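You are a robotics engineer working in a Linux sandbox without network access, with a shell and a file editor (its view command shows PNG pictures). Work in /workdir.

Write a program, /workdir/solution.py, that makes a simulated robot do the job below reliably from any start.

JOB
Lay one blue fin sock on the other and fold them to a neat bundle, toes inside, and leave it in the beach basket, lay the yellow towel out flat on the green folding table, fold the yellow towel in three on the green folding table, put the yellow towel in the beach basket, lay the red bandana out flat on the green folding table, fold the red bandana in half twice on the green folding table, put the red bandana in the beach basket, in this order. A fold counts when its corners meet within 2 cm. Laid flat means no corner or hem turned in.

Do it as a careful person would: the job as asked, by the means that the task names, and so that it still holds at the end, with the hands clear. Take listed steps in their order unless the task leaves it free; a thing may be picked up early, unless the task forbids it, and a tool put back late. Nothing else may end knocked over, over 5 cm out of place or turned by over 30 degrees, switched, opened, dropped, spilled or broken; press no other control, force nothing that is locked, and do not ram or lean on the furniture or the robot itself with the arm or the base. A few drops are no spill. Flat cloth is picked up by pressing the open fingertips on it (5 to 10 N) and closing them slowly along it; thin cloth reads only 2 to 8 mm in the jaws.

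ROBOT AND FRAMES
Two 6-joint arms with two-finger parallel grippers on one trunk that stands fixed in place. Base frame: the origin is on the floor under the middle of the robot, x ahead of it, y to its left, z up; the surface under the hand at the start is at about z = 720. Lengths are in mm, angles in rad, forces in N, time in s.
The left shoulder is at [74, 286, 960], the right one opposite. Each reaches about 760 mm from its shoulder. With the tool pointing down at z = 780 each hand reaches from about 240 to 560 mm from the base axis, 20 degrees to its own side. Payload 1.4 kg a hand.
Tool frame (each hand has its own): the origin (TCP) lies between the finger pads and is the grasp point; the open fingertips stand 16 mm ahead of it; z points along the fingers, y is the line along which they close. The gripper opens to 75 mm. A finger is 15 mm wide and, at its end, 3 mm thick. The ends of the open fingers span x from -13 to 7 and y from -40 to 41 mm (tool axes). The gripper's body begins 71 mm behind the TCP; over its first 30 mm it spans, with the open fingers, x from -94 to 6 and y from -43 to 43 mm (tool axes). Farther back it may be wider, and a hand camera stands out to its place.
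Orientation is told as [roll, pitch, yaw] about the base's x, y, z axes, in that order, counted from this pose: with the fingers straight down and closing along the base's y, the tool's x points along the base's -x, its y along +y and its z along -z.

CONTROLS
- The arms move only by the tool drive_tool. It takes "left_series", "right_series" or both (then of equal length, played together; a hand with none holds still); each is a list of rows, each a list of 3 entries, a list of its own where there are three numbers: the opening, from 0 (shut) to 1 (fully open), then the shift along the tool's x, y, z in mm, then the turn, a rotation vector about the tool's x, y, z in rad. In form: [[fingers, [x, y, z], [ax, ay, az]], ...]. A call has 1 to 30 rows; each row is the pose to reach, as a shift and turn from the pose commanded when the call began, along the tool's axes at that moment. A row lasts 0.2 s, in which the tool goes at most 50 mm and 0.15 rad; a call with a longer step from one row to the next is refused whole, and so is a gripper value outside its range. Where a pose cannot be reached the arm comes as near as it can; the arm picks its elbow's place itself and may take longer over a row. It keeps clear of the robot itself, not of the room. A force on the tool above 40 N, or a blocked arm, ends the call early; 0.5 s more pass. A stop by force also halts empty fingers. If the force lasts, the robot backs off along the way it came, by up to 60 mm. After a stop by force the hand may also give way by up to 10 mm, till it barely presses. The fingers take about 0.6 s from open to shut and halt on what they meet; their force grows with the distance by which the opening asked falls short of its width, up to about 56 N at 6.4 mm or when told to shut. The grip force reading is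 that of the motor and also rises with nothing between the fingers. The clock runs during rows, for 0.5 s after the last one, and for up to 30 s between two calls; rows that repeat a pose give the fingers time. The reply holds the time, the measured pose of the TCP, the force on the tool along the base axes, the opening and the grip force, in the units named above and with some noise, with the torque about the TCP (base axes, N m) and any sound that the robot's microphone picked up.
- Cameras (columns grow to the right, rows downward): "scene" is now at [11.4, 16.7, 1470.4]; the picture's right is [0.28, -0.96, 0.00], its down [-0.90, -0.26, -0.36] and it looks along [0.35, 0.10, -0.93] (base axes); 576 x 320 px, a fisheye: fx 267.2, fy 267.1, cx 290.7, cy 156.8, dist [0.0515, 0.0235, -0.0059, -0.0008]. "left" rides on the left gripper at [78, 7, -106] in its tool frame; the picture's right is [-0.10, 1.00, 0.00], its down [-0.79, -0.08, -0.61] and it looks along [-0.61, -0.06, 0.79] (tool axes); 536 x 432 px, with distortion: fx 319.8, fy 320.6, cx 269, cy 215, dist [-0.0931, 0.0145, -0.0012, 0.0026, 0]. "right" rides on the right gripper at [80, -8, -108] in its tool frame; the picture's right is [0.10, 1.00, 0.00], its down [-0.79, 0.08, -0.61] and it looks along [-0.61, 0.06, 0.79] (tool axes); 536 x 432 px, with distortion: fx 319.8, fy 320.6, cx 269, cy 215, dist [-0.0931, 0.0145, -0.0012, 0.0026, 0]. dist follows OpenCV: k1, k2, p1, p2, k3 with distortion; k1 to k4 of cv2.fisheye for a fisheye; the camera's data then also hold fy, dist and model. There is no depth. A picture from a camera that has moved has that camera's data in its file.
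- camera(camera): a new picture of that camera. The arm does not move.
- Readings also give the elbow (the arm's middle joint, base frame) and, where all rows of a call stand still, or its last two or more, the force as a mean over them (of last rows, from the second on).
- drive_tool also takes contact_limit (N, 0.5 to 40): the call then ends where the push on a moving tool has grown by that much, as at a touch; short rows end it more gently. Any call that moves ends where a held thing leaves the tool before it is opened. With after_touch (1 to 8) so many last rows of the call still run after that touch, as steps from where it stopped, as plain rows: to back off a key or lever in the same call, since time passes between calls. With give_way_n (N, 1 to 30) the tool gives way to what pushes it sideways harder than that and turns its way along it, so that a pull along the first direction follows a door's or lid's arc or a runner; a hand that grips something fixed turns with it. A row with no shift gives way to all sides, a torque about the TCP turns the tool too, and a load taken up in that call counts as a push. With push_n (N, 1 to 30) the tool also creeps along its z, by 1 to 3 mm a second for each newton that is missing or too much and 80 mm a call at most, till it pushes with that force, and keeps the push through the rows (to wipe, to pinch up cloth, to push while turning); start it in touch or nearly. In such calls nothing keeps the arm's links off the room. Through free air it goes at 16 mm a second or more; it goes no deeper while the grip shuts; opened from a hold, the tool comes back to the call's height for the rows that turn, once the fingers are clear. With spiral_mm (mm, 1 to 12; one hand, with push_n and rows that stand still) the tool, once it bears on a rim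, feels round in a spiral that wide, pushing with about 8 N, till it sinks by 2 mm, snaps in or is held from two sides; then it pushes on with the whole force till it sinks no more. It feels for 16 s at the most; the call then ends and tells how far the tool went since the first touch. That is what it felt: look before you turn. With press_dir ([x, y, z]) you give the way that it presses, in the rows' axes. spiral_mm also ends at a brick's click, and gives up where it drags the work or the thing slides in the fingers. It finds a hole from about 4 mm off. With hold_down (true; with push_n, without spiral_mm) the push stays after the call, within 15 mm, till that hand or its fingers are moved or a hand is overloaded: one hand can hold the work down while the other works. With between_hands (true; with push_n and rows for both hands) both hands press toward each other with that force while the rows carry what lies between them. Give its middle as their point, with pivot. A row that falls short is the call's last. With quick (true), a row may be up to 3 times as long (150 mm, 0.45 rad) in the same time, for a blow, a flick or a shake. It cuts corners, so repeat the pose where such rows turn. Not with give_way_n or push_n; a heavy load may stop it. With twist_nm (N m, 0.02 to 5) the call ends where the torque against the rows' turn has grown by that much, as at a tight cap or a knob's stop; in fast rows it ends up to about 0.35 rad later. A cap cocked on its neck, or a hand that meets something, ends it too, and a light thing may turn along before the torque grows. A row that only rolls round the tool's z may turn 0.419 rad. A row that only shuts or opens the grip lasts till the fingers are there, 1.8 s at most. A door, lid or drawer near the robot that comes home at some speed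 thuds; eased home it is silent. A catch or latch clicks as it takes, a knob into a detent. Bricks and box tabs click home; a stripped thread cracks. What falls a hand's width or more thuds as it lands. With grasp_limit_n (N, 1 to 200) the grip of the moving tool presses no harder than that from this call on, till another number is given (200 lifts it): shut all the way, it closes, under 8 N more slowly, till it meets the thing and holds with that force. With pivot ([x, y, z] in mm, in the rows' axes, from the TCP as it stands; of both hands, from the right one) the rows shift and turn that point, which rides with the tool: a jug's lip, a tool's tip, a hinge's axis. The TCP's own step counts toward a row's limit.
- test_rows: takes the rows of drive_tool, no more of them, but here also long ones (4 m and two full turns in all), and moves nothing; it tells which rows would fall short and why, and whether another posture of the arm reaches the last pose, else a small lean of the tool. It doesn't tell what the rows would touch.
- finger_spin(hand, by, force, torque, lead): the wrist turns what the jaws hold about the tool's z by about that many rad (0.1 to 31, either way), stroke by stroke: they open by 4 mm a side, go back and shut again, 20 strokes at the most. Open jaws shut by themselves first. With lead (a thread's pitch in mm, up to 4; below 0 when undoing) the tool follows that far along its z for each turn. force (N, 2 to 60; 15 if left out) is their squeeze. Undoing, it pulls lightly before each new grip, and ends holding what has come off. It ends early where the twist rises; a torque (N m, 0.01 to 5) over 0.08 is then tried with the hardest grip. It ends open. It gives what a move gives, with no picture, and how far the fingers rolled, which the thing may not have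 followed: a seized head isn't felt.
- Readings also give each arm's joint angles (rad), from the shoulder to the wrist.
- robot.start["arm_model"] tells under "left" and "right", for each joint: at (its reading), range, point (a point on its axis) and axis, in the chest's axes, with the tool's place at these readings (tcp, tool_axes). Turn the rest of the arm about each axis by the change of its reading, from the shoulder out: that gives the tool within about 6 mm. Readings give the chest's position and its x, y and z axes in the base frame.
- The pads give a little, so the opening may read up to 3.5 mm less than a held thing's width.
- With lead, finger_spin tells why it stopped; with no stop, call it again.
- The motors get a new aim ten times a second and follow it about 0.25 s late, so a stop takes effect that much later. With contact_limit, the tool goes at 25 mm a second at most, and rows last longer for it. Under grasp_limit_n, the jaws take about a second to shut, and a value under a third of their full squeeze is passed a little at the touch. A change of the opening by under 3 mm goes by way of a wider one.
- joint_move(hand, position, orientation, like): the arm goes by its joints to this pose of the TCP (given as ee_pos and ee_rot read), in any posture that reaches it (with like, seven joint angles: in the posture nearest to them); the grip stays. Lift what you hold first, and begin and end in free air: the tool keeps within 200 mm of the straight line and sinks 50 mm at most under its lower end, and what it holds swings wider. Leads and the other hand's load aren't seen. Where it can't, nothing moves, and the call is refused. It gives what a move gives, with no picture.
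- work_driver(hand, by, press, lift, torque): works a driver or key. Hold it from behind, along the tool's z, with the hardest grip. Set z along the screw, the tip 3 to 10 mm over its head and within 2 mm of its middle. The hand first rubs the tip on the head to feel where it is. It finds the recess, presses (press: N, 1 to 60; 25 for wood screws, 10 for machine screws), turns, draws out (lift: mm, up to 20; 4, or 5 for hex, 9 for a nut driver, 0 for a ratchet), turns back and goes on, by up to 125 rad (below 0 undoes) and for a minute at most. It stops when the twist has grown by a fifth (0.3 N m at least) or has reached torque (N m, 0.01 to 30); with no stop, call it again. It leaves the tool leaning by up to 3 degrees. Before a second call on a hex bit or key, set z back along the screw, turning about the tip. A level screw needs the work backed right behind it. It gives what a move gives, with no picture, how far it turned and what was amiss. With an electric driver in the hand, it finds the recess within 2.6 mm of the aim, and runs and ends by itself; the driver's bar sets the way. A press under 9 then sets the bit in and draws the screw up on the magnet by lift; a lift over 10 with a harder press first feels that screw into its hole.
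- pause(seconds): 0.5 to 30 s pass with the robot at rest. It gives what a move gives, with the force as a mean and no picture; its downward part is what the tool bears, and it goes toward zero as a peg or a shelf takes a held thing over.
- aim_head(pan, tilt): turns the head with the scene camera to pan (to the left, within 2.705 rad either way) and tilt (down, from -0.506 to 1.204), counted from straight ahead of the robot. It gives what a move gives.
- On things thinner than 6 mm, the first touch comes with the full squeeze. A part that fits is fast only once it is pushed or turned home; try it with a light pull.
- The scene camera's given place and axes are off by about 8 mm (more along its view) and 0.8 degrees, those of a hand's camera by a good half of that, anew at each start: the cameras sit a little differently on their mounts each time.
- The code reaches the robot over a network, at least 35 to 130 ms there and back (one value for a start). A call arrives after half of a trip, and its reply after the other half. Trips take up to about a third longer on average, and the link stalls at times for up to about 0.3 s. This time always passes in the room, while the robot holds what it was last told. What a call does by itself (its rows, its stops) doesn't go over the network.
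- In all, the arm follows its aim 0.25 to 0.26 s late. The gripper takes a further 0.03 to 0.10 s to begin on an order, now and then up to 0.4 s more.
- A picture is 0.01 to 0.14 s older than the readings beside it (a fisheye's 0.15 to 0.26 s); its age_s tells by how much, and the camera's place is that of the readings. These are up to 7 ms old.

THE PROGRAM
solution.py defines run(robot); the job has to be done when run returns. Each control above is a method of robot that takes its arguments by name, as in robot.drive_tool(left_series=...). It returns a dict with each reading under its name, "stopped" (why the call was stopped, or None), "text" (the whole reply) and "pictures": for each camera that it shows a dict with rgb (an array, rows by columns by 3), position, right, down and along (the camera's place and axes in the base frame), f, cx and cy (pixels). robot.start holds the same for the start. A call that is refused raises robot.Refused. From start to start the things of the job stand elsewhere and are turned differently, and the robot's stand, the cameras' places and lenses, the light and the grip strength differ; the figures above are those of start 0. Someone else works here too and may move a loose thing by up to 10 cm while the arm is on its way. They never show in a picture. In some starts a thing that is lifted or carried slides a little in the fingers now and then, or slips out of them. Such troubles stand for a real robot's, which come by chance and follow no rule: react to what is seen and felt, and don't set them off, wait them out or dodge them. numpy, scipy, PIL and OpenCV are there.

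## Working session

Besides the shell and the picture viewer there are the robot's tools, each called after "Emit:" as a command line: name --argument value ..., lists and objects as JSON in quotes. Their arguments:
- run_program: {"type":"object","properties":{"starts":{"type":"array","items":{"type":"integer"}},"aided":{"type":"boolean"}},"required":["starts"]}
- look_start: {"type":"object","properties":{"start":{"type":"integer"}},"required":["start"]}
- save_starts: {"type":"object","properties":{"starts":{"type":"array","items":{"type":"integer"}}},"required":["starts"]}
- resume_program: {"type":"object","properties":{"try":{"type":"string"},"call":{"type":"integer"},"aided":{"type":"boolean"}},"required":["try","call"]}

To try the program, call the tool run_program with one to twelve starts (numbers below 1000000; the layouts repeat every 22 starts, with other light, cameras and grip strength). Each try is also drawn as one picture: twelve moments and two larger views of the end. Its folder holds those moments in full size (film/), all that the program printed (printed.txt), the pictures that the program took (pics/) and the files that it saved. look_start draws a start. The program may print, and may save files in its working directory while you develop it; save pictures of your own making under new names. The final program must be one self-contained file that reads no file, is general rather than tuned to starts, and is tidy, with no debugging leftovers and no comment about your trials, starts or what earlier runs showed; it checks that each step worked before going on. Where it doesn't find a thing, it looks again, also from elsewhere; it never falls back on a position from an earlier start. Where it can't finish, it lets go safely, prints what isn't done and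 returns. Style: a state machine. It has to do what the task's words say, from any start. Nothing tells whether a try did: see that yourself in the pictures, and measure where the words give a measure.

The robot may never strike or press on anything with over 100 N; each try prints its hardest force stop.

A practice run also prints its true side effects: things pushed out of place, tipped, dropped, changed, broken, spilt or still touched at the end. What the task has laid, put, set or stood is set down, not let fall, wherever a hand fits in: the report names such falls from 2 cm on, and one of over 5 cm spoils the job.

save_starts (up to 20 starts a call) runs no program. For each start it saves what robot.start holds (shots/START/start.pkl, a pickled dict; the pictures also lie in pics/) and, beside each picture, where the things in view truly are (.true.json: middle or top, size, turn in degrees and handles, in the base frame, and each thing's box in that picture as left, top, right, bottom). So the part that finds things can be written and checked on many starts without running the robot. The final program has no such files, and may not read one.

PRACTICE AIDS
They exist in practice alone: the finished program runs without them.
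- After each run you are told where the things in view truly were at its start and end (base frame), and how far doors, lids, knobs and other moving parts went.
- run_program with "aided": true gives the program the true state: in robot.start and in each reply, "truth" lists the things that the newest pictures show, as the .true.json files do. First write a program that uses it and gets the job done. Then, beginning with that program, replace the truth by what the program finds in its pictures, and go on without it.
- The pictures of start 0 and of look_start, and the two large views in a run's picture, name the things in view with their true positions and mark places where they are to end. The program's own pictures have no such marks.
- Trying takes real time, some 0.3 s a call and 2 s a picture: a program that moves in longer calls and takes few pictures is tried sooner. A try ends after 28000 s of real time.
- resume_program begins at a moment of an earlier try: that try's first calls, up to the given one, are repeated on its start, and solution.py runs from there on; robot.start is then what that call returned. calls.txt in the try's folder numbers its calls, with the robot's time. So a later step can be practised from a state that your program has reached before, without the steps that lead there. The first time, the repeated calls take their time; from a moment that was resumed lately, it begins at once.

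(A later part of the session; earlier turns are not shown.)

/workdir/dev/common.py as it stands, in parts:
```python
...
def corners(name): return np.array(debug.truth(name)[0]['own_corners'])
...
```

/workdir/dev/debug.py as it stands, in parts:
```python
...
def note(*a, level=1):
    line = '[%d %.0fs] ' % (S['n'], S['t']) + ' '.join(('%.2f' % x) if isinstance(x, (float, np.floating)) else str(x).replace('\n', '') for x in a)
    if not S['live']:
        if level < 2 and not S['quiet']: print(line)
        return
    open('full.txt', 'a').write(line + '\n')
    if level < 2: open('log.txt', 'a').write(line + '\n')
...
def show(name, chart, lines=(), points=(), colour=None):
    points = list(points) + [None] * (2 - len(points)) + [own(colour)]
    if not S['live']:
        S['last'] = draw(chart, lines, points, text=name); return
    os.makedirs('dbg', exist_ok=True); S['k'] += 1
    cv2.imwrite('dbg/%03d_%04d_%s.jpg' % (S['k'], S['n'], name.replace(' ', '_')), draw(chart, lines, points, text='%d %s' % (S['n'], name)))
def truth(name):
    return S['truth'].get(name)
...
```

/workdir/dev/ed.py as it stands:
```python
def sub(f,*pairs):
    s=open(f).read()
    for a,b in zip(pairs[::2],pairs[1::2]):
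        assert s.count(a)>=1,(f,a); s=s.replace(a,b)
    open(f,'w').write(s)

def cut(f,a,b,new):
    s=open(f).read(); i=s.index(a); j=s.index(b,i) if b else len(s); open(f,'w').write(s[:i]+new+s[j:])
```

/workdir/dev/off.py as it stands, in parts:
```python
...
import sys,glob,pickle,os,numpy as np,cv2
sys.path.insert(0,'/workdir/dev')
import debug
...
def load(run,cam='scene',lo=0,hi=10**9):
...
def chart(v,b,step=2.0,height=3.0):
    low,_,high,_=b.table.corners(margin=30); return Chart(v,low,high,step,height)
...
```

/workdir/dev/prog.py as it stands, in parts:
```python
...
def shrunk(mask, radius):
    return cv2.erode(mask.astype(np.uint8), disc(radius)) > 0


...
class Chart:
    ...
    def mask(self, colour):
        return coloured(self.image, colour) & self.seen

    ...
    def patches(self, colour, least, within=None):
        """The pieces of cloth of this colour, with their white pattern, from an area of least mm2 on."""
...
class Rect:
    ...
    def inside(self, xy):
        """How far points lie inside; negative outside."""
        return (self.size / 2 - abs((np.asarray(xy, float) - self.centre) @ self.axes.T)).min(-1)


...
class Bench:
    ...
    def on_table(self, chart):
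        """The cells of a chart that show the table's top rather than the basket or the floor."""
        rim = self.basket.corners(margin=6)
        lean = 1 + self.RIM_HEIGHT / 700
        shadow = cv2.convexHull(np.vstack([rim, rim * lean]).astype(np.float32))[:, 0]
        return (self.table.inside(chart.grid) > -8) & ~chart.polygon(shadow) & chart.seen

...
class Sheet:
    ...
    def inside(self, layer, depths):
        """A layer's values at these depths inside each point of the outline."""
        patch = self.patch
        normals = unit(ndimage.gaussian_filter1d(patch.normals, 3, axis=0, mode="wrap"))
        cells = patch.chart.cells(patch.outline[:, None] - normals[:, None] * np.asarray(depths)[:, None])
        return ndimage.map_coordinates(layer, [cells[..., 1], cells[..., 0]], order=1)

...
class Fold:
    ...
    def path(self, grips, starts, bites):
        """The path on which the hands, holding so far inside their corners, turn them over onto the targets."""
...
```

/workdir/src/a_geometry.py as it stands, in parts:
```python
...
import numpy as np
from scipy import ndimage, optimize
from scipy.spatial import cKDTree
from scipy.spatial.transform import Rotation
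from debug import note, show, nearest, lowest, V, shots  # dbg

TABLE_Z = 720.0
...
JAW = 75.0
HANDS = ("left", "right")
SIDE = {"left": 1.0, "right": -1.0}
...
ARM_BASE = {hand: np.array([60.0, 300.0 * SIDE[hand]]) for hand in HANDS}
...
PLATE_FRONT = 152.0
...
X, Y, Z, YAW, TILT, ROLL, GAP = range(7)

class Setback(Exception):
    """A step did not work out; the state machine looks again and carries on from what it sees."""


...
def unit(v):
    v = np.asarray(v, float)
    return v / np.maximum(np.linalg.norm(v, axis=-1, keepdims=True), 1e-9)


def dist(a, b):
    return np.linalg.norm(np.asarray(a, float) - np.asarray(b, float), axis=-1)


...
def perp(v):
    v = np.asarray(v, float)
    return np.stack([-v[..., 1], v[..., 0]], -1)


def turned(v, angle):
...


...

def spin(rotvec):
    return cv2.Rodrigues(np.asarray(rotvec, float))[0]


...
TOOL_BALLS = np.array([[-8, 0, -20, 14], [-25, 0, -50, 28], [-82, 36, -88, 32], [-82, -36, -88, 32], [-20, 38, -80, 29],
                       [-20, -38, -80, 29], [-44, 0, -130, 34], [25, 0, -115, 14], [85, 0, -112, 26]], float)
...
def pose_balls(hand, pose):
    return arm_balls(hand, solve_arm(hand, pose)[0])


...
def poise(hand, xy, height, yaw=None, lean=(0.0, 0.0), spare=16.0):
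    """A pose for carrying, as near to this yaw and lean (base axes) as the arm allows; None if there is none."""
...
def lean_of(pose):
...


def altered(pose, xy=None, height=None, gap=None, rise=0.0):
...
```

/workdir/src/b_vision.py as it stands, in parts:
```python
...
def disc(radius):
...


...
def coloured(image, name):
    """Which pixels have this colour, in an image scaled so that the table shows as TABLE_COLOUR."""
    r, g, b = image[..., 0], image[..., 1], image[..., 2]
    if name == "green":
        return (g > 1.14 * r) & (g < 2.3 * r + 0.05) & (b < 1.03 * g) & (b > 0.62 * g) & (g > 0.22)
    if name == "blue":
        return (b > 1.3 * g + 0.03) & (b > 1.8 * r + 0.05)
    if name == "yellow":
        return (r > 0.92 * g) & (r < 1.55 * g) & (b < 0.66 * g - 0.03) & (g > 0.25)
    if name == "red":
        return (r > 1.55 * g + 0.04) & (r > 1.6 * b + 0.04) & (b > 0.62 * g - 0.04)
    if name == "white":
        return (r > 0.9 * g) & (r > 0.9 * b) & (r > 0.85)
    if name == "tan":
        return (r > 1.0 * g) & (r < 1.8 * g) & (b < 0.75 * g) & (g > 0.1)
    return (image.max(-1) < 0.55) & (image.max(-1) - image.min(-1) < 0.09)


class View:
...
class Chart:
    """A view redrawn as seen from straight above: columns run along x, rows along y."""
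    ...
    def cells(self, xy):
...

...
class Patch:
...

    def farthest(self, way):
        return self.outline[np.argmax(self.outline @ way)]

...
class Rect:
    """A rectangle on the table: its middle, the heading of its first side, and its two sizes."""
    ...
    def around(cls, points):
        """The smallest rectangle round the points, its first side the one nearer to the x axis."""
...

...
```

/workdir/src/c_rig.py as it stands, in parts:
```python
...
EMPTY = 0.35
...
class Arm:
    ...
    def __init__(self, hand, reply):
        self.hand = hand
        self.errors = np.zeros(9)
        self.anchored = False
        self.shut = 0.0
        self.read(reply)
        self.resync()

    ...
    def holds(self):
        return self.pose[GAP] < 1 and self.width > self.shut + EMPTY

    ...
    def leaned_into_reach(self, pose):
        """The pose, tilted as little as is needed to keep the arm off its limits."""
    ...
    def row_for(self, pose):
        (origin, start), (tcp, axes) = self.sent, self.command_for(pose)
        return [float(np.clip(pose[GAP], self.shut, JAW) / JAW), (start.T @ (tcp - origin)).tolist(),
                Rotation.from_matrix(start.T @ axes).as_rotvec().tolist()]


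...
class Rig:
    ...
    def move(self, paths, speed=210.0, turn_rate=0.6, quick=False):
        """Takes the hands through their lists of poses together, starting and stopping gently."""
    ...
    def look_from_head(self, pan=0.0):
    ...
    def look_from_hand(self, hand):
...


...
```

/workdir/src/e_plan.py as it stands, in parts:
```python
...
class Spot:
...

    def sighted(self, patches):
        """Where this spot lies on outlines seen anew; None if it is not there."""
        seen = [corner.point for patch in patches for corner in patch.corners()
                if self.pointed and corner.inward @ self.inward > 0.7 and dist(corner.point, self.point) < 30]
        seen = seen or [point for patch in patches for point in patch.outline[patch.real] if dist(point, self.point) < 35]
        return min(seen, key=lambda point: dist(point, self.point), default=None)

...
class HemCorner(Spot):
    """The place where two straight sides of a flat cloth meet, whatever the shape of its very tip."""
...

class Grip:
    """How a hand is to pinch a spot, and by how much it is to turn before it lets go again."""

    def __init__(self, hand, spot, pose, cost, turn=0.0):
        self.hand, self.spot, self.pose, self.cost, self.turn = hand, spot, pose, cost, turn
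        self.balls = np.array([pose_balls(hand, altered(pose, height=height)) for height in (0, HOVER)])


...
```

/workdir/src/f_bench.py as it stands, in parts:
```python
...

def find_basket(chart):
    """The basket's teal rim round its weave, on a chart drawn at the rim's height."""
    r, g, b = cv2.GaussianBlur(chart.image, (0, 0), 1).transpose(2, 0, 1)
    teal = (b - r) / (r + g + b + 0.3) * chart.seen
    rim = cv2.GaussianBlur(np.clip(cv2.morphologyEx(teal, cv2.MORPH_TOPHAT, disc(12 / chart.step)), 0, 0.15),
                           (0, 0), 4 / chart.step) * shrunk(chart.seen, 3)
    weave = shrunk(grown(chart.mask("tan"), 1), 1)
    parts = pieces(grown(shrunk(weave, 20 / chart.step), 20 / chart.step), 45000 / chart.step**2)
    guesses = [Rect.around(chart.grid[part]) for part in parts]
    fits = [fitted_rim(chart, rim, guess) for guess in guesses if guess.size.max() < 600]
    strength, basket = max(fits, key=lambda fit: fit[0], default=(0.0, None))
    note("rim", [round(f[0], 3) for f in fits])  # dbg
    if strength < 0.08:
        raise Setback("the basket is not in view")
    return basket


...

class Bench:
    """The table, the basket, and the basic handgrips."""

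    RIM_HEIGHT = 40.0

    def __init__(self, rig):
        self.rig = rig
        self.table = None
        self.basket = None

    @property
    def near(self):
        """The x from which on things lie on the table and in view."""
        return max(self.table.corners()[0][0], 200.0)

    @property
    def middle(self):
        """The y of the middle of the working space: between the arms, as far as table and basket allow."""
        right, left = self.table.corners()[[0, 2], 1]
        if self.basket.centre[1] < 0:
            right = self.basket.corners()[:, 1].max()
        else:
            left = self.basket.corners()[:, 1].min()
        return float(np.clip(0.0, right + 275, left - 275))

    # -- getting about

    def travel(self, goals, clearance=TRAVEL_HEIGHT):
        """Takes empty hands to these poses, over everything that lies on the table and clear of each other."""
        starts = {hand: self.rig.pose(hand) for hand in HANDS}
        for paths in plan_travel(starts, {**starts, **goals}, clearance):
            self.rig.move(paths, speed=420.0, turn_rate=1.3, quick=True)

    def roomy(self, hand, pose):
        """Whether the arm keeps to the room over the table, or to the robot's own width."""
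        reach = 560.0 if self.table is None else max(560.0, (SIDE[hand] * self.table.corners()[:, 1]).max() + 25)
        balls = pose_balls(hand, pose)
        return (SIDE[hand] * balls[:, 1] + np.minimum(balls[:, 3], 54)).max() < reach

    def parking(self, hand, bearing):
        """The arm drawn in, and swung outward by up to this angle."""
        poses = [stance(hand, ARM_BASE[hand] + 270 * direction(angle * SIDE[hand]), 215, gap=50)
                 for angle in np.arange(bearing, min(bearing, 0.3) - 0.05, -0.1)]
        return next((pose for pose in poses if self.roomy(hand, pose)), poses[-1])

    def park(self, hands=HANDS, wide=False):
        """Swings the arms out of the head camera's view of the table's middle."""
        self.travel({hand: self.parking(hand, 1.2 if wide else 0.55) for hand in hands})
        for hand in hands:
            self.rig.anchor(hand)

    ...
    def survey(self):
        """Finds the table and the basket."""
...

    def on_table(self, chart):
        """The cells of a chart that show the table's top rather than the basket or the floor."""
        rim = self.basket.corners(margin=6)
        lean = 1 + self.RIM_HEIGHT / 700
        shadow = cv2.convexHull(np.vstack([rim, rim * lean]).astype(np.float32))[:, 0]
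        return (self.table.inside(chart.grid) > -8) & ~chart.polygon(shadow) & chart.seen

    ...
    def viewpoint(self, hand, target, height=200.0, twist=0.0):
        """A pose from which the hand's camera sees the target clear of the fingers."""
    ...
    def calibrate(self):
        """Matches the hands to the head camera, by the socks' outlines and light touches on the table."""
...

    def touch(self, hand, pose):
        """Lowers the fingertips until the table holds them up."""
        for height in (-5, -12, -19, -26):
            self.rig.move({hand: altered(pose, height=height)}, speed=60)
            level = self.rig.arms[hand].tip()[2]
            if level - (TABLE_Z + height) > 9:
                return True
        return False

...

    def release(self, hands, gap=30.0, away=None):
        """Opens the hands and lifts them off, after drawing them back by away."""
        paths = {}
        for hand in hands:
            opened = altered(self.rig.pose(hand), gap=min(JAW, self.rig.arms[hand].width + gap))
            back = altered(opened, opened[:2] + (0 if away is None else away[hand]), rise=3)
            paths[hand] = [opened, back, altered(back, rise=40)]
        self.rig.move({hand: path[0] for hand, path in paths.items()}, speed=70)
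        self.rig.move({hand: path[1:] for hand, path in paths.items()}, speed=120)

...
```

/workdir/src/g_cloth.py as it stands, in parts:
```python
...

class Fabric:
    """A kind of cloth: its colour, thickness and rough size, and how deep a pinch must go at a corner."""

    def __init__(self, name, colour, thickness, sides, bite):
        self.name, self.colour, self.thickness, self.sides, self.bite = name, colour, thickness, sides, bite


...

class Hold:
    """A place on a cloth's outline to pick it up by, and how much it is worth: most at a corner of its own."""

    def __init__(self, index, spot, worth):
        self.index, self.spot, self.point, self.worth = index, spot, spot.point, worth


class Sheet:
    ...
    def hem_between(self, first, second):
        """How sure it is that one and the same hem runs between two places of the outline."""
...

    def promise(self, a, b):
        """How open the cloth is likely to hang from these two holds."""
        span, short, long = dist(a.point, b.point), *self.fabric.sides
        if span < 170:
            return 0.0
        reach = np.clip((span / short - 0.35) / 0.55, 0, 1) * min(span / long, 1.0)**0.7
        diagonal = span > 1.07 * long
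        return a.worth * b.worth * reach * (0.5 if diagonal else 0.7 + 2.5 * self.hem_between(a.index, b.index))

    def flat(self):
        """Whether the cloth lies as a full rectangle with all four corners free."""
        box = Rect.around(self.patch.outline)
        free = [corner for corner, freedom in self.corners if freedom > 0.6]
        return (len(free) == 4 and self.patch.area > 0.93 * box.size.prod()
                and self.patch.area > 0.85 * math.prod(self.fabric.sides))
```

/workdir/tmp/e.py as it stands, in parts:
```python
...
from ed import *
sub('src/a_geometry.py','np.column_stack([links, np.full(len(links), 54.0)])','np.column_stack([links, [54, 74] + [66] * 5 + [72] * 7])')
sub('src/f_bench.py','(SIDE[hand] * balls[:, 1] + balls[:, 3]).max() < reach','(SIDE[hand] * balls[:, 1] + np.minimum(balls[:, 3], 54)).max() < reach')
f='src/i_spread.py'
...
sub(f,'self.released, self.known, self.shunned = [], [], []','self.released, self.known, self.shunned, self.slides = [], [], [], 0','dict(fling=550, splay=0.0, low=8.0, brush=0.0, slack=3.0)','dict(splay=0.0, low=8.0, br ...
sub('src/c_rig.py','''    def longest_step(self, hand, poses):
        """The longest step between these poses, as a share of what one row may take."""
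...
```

View /workdir/tmp/a.png

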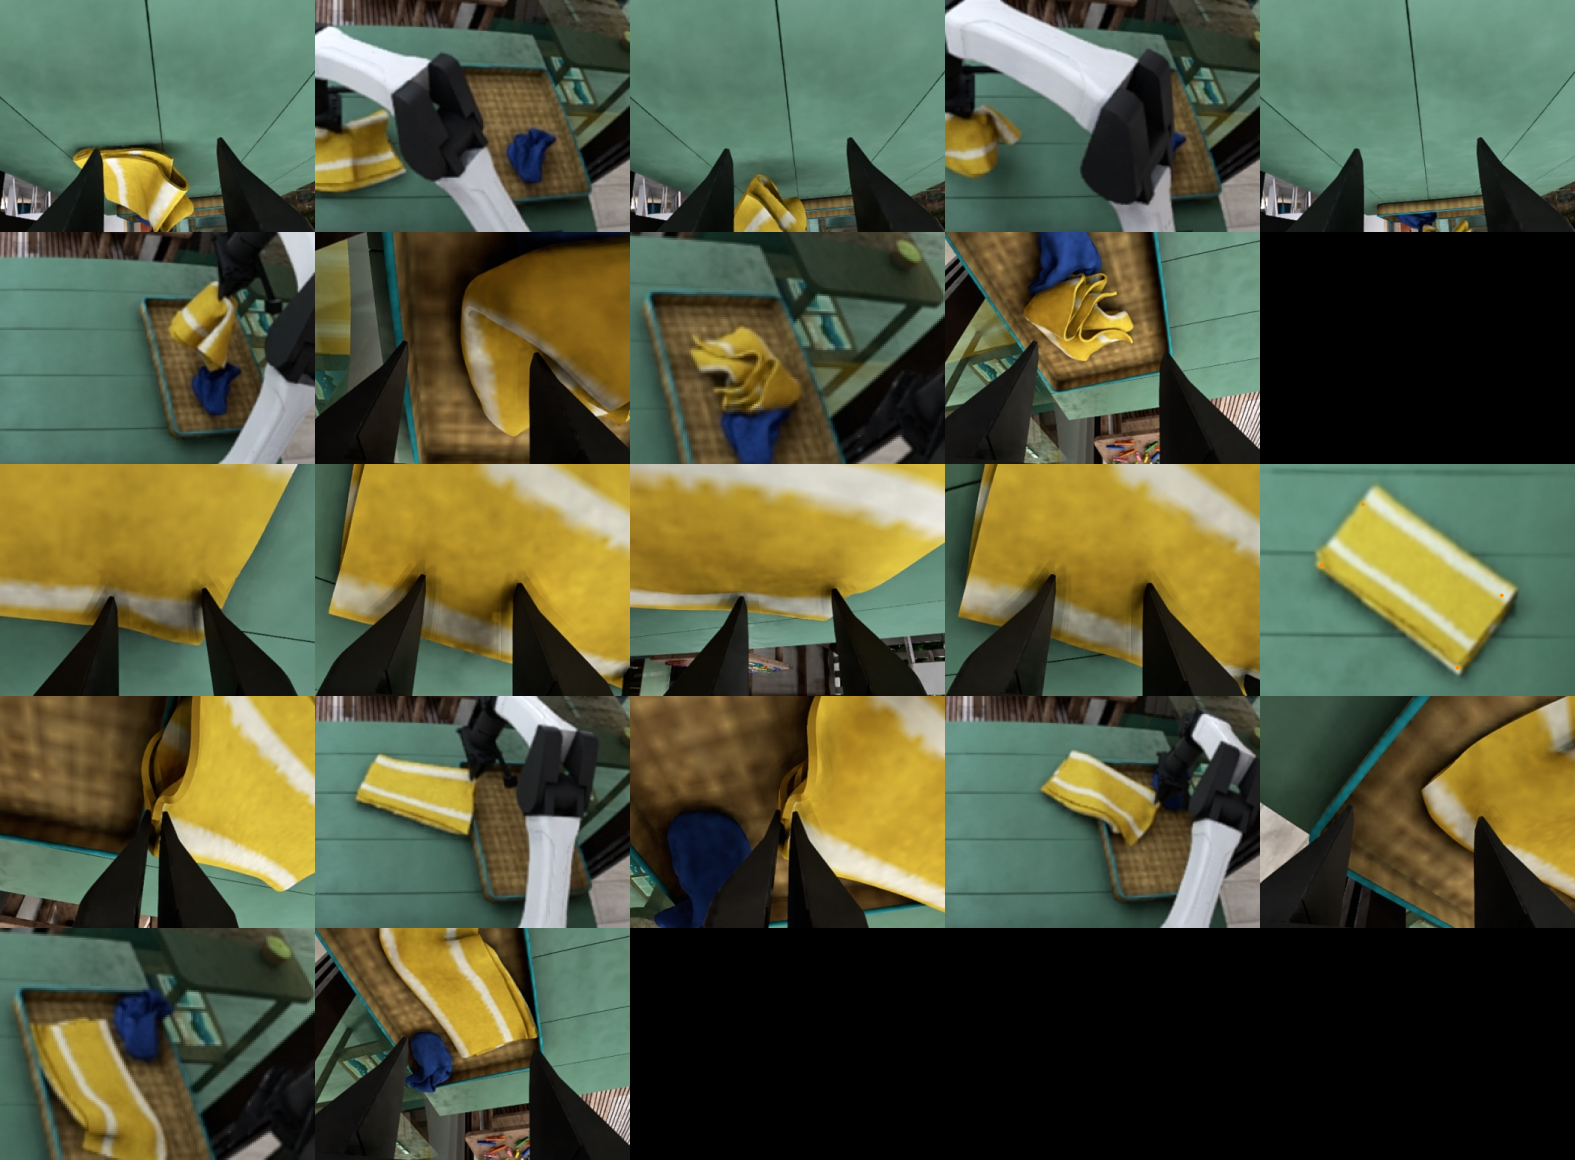

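```bash
cd /workdir && grep -h -E "STOPPED|TEXT" runs/0[2-5]*/log.txt | sed -E 's/^\[[0-9]+ [0-9]+s\] //; s/[0-9]+(\.[0-9]+)?/N/g' | cut -c1-170 | sort | uniq -c | sort -rn | head -20; grep -c STOPPED runs/021*/log.txt; grep -h SETBACK runs/021*/log.txt | sed -E 's/^\[[0-9]+ [0-9]+s\] //; s/[0-9]+(\.[0-9]+)?/N/g' | cut -c1-120 | sort | uniq -c | sort -rn
cat > tmp/t1.py <<'E'
import sys; sys.path.insert(0,'/workdir/dev')
from off import *
for run in sorted(glob.glob('/workdir/runs/021*'))+['/workdir/runs/056_start0','/workdir/runs/056_start3','/workdir/runs/056_start5']:
    Y=[];W=[]
    for n,v,b,T in load(run,hi=140):
        c=chart(v,b); m=(b.basket.inside(c.grid)>30)&c.seen&c.mask('tan')
        if m.sum()>3000 and len(W)<2: W.append(c.image[m])
        P=c.patches('yellow',9000,b.on_table(c))
        if P: Y.append(c.image[shrunk(P[0].mask&c.mask('yellow'),3)])
    f=lambda A:(np.percentile(A[:,2]/A[:,1],[5,50,95]),np.percentile(A[:,1]-A[:,2],[5,50,95]))
    if W and Y: print(run[-11:],*f(np.vstack(W)),'|',*f(Y[-1]))
E
python3 tmp/t1.py
```

```text
     10 STOPPED stopped in row N (right hand): the held thing left the tool; the commanded pose is now the measured one
      6 STOPPED stopped in row N (left hand): the held thing left the tool; the commanded pose is now the measured one
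      2 TEXT ["right hand out of reach, approached as far as the arm can: row N (row N: the arm can't take that pose from this posture; short by N mm and N rad)"]
      2 STOPPED stopped in row N (left hand): the arm was blocked; the commanded pose is now the measured one
      1 TEXT ["right hand out of reach, approached as far as the arm can: row N (row N: the arm would meet the robot's body; short by N mm and N rad)"]
      1 STOPPED stopped in row N (right hand): the force on the tool passed its limit at N N (the readings are from after the stop); the commanded pose is now the measured one
runs/021_start1/log.txt:3
runs/021_start10/log.txt:3
runs/021_start11/log.txt:0
runs/021_start12/log.txt:0
runs/021_start14/log.txt:2
runs/021_start18/log.txt:0
runs/021_start2/log.txt:2
runs/021_start20/log.txt:2
runs/021_start4/log.txt:2
runs/021_start6/log.txt:1
runs/021_start7/log.txt:1
runs/021_start8/log.txt:0
      6 SETBACK no fold
      2 SETBACK the towel is not where it was seen
      2 SETBACK the pinch missed the bandana
      2 SETBACK a move fell short: out of reach
      1 SETBACK the pinch missed the towel
      1 SETBACK a move fell short: stopped in row N (right hand): the held thing left the tool; the commanded pose is now the me
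      1 SETBACK a move fell short: stopped in row N (left hand): the held thing left the tool; the commanded pose is now the mea
      1 SETBACK a move fell short: stopped in row N (left hand): the arm was blocked; the commanded pose is now the measured one
/021_start1 [0.56 0.59 0.62] [0.26 0.31 0.36] | [0.26 0.31 0.38] [0.6  0.84 0.92]
021_start10 [0.51 0.56 0.6 ] [0.22 0.29 0.36] | [0.27 0.33 0.37] [0.71 0.88 0.94]
021_start11 [0.47 0.54 0.58] [0.22 0.29 0.33] | [0.27 0.29 0.36] [0.88 0.99 1.06]
021_start12 [0.52 0.57 0.61] [0.22 0.31 0.36] | [0.27 0.31 0.37] [0.7  0.85 0.92]
021_start14 [0.49 0.56 0.61] [0.25 0.37 0.45] | [0.13 0.32 0.41] [0.64 1.05 1.25]
021_start18 [0.53 0.58 0.62] [0.26 0.31 0.36] | [0.14 0.21 0.31] [0.4  0.59 0.65]
/021_start2 [0.45 0.52 0.6 ] [0.17 0.28 0.34] | [0.08 0.3  0.39] [0.56 1.09 1.32]
021_start20 [0.54 0.59 0.64] [0.17 0.29 0.33] | [0.14 0.34 0.43] [0.52 0.89 1.08]
/021_start4 [0.53 0.59 0.63] [0.24 0.33 0.38] | [0.09 0.32 0.41] [0.48 0.8  1.04]
/021_start6 [0.4  0.49 0.55] [0.18 0.25 0.29] | [0.08 0.32 0.4 ] [0.53 0.91 1.2 ]
/021_start7 [0.47 0.54 0.59] [0.23 0.31 0.39] | [0.27 0.31 0.35] [0.87 0.99 1.05]
/021_start8 [0.52 0.56 0.6 ] [0.23 0.29 0.34] | [0.19 0.31 0.4 ] [0.63 0.94 1.15]
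/056_start0 [0.54 0.59 0.63] [0.3  0.35 0.38] | [0.13 0.36 0.47] [0.41 0.82 0.94]
/056_start3 [0.48 0.57 0.71] [0.1  0.29 0.34] | [0.13 0.33 0.41] [0.58 0.91 1.08]
/056_start5 [0.52 0.59 0.66] [0.19 0.3  0.33] | [0.09 0.33 0.41] [0.48 0.83 0.95]
```

```bash
cd /workdir && cp -r src tmp/src_bak1 && cat > tmp/e1.py <<'E'
import sys; sys.path.insert(0,'/workdir/dev')
from ed import *
sub('src/c_rig.py','        self.shut = 0.0\n','','self.width > self.shut + EMPTY','self.width > EMPTY','np.clip(pose[GAP], self.shut, JAW)','np.clip(pose[GAP], 0.0, JAW)')
sub('src/a_geometry.py','from scipy import ndimage, optimize','from scipy import ndimage','''class Setback(Exception):''','''# What a state tells: its step is seen to be done, it has acted and must look again, or an earlier step has come undone.
DONE, AGAIN, UNDONE = range(3)


class Setback(Exception):''','''def spin(rotvec):''','''def off_line(points, start, end):
    """How far points lie from the stretch between start and end."""
    share = np.clip((points - start) @ (end - start) / dist(start, end)**2, 0, 1)
    return dist(points, start + share[..., None] * (end - start))


def spin(rotvec):''')
sub('src/b_vision.py','''        return (r > 1.0 * g) & (r < 1.8 * g) & (b < 0.75 * g) & (g > 0.1)
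''','''        return (r > 1.0 * g) & (r < 1.8 * g) & (b < 0.75 * g) & (g > 0.1)
    if name == "weave":
        return (r > 0.92 * g) & (r < 1.6 * g) & (b < 0.75 * g) & ((b > 0.45 * g) | (g - b < 0.42))
''','''    def farthest(self, way):''','''    def cells(self):
        return self.chart.grid[self.mask]

    def farthest(self, way):''')
sub('src/e_plan.py','''    def sighted(self, patches):
        """Where this spot''','''    def carried(self, pivot, goal, turn):
        """This spot once the cloth's point at the pivot has come to the goal, and the cloth has turned."""
        spot = copy.copy(self)
        spot.point, spot.inward = goal + turned(self.point - pivot, turn), turned(self.inward, turn)
        return spot

    def sighted(self, patches):
        """Where this spot''','''class Grip:
''','''class Bulk(Spot):
    """The middle of a heap or bundle, to be gripped with both fingers on it."""

    def __init__(self, point, across, slack):
        super().__init__(point, across, JAW / 2, slack, gap=JAW)

    def sighted(self, patches):
        return self.point if any(dist(patch.cells(), self.point).min() < 10 for patch in patches) else None


class Grip:
''')
# ---- bench
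cut('src/f_bench.py','def find_basket(chart):','    weave = shrunk','''def rim_lines(chart):
    """How much each cell of a chart looks like a piece of the basket's thin teal rim."""
    r, g, b = cv2.GaussianBlur(chart.image, (0, 0), 1).transpose(2, 0, 1)
    teal = (b - r) / (r + g + b + 0.3) * chart.seen
    ridges = np.clip(cv2.morphologyEx(teal, cv2.MORPH_TOPHAT, disc(12 / chart.step)), 0, 0.15)
    return cv2.GaussianBlur(ridges, (0, 0), 4 / chart.step) * shrunk(chart.seen, 3)


def find_basket(chart):
    """The basket's rim round its weave, on a chart drawn at the rim's height."""
    rim = rim_lines(chart)
''')
sub('src/f_bench.py','''class Bench:
''','''def matched_rim(chart, basket):
    """The basket moved to where its rim shows best on a chart."""
    rim, best = np.float32(rim_lines(chart)), (-1.0, basket)
    reach = int(np.linalg.norm(basket.size) / 2 / chart.step) + 2
    for angle in basket.angle + np.radians(np.arange(-24, 24.1, 1.0)):
        stamp = np.zeros((2 * reach + 1,) * 2, np.float32)
        cv2.polylines(stamp, [np.int32(np.round(Rect((0, 0), angle, basket.size).corners() / chart.step + reach))], True, 1)
        _, score, _, cell = cv2.minMaxLoc(cv2.matchTemplate(rim, stamp / stamp.sum(), cv2.TM_CCORR))
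        if score > best[0]:
            best = score, Rect(chart.low + chart.step * (np.array(cell) + reach), angle, basket.size)
    note("basket", best[0] * 100, best[1].centre - basket.centre, best[1].angle - basket.angle)  # dbg
    if best[0] < 0.015:
        raise Setback("the basket is not in view")
    return best[1]


class Bench:
''')
cut('src/f_bench.py','''    @property
    def middle(self):''','    # -- getting about','''    @property
    def middle(self):
        """The y of the middle of the working space."""
        return self.midway(275.0)

    @property
    def basket_hand(self):
        return "left" if self.basket.centre[1] > 0 else "right"

    def midway(self, room):
        """The y nearest to between the arms that leaves so much room toward the table's end and the basket."""
        right, left = self.table.corners()[[0, 2], 1]
        if self.basket_hand == "right":
            right = self.basket.corners()[:, 1].max()
        else:
            left = self.basket.corners()[:, 1].min()
        return float(np.clip(0.0, right + room, left - room))

    def by_basket(self, ahead, aside):
        """The place so far from the basket's middle, ahead and away from the robot's middle."""
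        return self.basket.centre + np.array([ahead, aside * SIDE[self.basket_hand]]) @ self.basket.axes

    def over_rim(self, hand, pose):
        """The pose, raised as far as is needed to keep the gripper's body off the basket's rim."""
        if pose is None:
            raise Setback("the basket is out of reach")
        balls = pose_balls(hand, pose)[1:len(TOOL_BALLS)]
        beside = abs(self.basket.inside(balls[:, :2]))
        lows = balls[:, 2] - np.sqrt(np.maximum((balls[:, 3] + 6)**2 - beside**2, 0))
        lowest_point = lows[beside < balls[:, 3] + 6].min(initial=math.inf)
        return altered(pose, rise=max(0.0, TABLE_Z + self.RIM_HEIGHT - lowest_point))

''')
sub('src/f_bench.py','''    def on_table(self, chart):''','''    def track_basket(self):
        """Looks where the basket stands now."""
        centre = self.basket.centre
        chart = Chart(self.rig.look_from_head(0.6 * SIDE[self.basket_hand]), centre - 390, centre + 390, 3.0, self.RIM_HEIGHT)
        self.basket = matched_rim(chart, self.basket)
        show("track", chart, [self.basket.corners()])  # dbg

    def look_into_basket(self, colour):
        """The patches of this colour in and round the basket, as a hand's camera sees them from above."""
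        hand, centre = self.basket_hand, self.basket.centre
        poses = (self.viewpoint(hand, centre + back * unit(ARM_BASE[hand] - centre), 340.0) for back in range(20, 300, 20))
        self.travel({hand: self.over_rim(hand, next((pose for pose in poses if pose is not None), None))})
        chart = Chart(self.rig.look_from_hand(hand), centre - 330, centre + 330, 2.0, 18.0)
        return chart.patches(colour, 2000, chart.seen & ~chart.mask("weave") & (self.table.inside(chart.grid) > -10))

    def on_table(self, chart):''','''    def touch(self, hand, pose):''','''    def set_up(self):
        self.survey()
        self.calibrate()
        self.survey()
        return DONE

    def touch(self, hand, pose):''')
cut('src/f_bench.py','    def release(self',None,'''    def release(self, hands, gap=30.0):
        """Opens the hands and lifts them off."""
        opened = {hand: altered(self.rig.pose(hand), gap=min(JAW, self.rig.arms[hand].width + gap)) for hand in hands}
        self.rig.move(opened, speed=70)
        self.rig.move({hand: altered(pose, rise=45) for hand, pose in opened.items()}, speed=120)

    def smooth_out(self, ways, sweep=38.0):
        """Lets go with the inner fingers keeping still, and strokes the pinched cloth outward these ways."""
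        paths = {}
        for hand, way in ways.items():
            arm = self.rig.arms[hand]
            gap = arm.width + 22
            poses = [altered(arm.pose, gap=gap)]
            for out in np.linspace(0, sweep, 5):
                place = np.maximum(arm.pose[:2] + (gap / 2 + out) * way, [PLATE_FRONT + 62, -math.inf])
                try:
                    poses.append(arm.leaned_into_reach(altered(poses[0], place)))
                except Setback:
                    break
            paths[hand] = [altered(pose, rise=gap / 2 * abs(math.sin(pose[ROLL]))) for pose in (poses[:2][-1], poses[-1])]
        self.rig.move({hand: path[0] for hand, path in paths.items()}, speed=60)
        self.rig.move({hand: path[1] for hand, path in paths.items()}, speed=70)
        self.rig.move({hand: [altered(path[1], rise=25), altered(path[1], path[0][:2], rise=45, gap=JAW)]
                       for hand, path in paths.items()}, speed=130)

    def let_go(self):
        """Lays down whatever the hands hold, on the table or in the basket below them, and opens them."""
        rig, lowered = self.rig, {}
        shut = [hand for hand in HANDS if rig.pose(hand)[GAP] < 1]
        for hand in shut:
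            pose = rig.pose(hand)
            height = pose[Z] - TABLE_Z
            if self.basket is not None and self.basket.inside(pose[:2]) > -40:
                lowered[hand] = altered(pose, height=min(height, self.RIM_HEIGHT + 10))
            elif height > 30:
                place = np.array([np.clip(pose[X] - 0.4 * height, min(pose[X], 290), 600), pose[Y]])
                lowered[hand] = poise(hand, place, 20, pose[YAW], lean_of(pose) * (height < 150))
        try:
            if any(rig.arms[hand].holds() for hand in lowered):
                rig.move(lowered, speed=180)
        finally:
            if shut:
                self.release(shut)
''')
# ---- cloth seeing
cut('src/g_cloth.py','class Fabric:','class Hold:','''class Crease:
    """One fold of a cloth.

    It runs turned by so much from the fold before, and is made toward this heading, the cloth's middle lying at x.
    So many layers go over, by this share of the cloth's length, which then has this size along and across.
    """

    def __init__(self, turn, toward, x, layers, share, size):
        self.turn, self.toward, self.x, self.layers, self.share, self.size = turn, toward, x, layers, share, size


class Fabric:
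    """A kind of cloth: its colour, thickness and size, how deep a pinch must go at a corner, and its folds."""

    def __init__(self, name, colour, thickness, sides, bite, creases=()):
        self.name, self.colour, self.thickness, self.sides, self.bite = name, colour, thickness, sides, bite
        self.creases = creases


SOCKS = Fabric("sock", "blue", 5.0, (85.0, 390.0), 40.0)
TOWEL = Fabric("towel", "yellow", 5.0, (295.0, 497.0), 38.0,
               (Crease(0.0, 0.0, 505.0, 1, 2 / 3, (337.0, 299.0)), Crease(math.pi, math.pi, 420.0, 1, 1.0, (172.0, 305.0))))
BANDANA = Fabric("bandana", "red", 2.0, (416.0, 416.0), 33.0,
                 (Crease(0.0, 0.0, 470.0, 1, 1.0, (210.0, 418.0)), Crease(math.pi / 2, math.pi, 430.0, 2, 1.0, (210.0, 214.0))))


class Quad:
    """A flat or folded cloth as a four-sided shape, told along that one of its axes which lies nearest to a hint.

    Its corners run counter-clockwise from the back right one, and are fitted to the straight sides that meet there.
    """

    def __init__(self, patch, hint, bite=0.0):
        box = Rect.around(patch.outline)
        self.patch, self.way = patch, max([*box.axes, *-box.axes], key=lambda axis: axis @ hint)
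        points = np.roll(box.corners(), -np.argmin(box.corners() @ (self.way + perp(self.way))), 0)
        self.corners = [HemCorner(points[i], unit([points[i - 1] - points[i], points[i - 3] - points[i]]), bite) for i in range(4)]
        for corner in self.corners:
            point = corner.sighted([patch])
            corner.point = (corner.point if point is None else point) + 4 * corner.inward
        self.points = np.array([corner.point for corner in self.corners])
        self.sides = dist(self.points, np.roll(self.points, -1, 0))

    def excess(self, size):
        """By how much each side is longer than in a rectangle of this size, along and across."""
        return self.sides - np.tile(size, 2)

    def nicks(self):
        """How far the cloth stays back from each corner."""
        return np.array([((self.patch.outline - corner.point) @ corner.inward).min() for corner in self.corners])

    def dent(self):
        """How far the sides sink in between the corners."""
        ring = self.patch.outline[self.patch.real & (dist(self.patch.outline[:, None], self.points).min(1) > 45)]
        inward = perp(unit(np.roll(self.points, -1, 0) - self.points))
        return ((ring[:, None] - self.points) * inward).sum(-1).min(1).max(initial=0.0)


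''')
cut('src/g_cloth.py','    def promise(self',None,'''    def promise(self, a, b):
        """How open the cloth is likely to hang from these two holds."""
        span, short, long = dist(a.point, b.point), *self.fabric.sides
        if span < 170:
            return 0.0
        hem = self.hem_between(a.index, b.index)
        reach = np.clip((span / short - 0.35) / 0.5, 0, 1) * min(span / long, 1.0)**(0.7 * (1 - hem))
        return a.worth * b.worth * reach * (0.5 if span > 1.06 * long else 0.7 + 2.5 * hem)

    def quad(self):
        """The cloth's shape, told along its longer axis and away from the robot."""
        box = Rect.around(self.patch.outline)
        axis = box.axes[int(box.size[1] > box.size[0] + 80)]
        return Quad(self.patch, axis * math.copysign(1.0, axis[0]), self.fabric.bite)

    def flaw(self):
        """By how many mm the cloth fails to lie as a full rectangle with no corner or hem turned in."""
        quad = self.quad()
        note("FLAT", quad.excess(self.fabric.sides[::-1]).round(), quad.nicks().round(), quad.dent(), [round(f, 1) for c, f in self.corners], true_state(self.fabric.colour, quad.points))  # dbg
        return max(-quad.excess(self.fabric.sides[::-1]).min() - 14, quad.nicks().max() - 11, quad.dent() - 8)
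''')
sub('src/a_geometry.py','V, shots  # dbg','V, shots, true_state  # dbg')
E
python3 tmp/e1.py; cat >> dev/debug.py <<'E'
def true_state(colour, points=None):
    t = truth(colour)
    if not t: return ''
    C = np.array(t[0]['own_corners']); s = 'T open %.2f top %d sides %s z %s' % (t[0]['lies_open'], t[0]['top_z'] - 720, np.linalg.norm((C - np.roll(C, 1, 0))[:, :2], axis=1).round(), (C[:, 2] - 720).round())
    if points is not None and t[0]['lies_open'] > 0.9: s += ' in %s' % np.linalg.norm(np.array(points)[:, None] - C[:, :2], axis=-1).min(1).round()
    return s
def true_local(colour, origin, way):
    t = truth(colour)
    if not t: return ''
    C = np.vstack([k['own_corners'] for k in t]); A = np.array([way, [-way[1], way[0]]])
    return 'T %s top %d' % (np.column_stack([(C[:, :2] - origin) @ A.T, C[:, 2] - 720]).round().astype(int).tolist(), max(k['top_z'] for k in t) - 720)
E
sed -i 's/true_state  # dbg/true_state, true_local  # dbg/' src/a_geometry.py; grep -n "optimize" src/*.py; grep -n "in 0.0\|run(" dev/common.py | head
```

```text
20:def run(robot):
```

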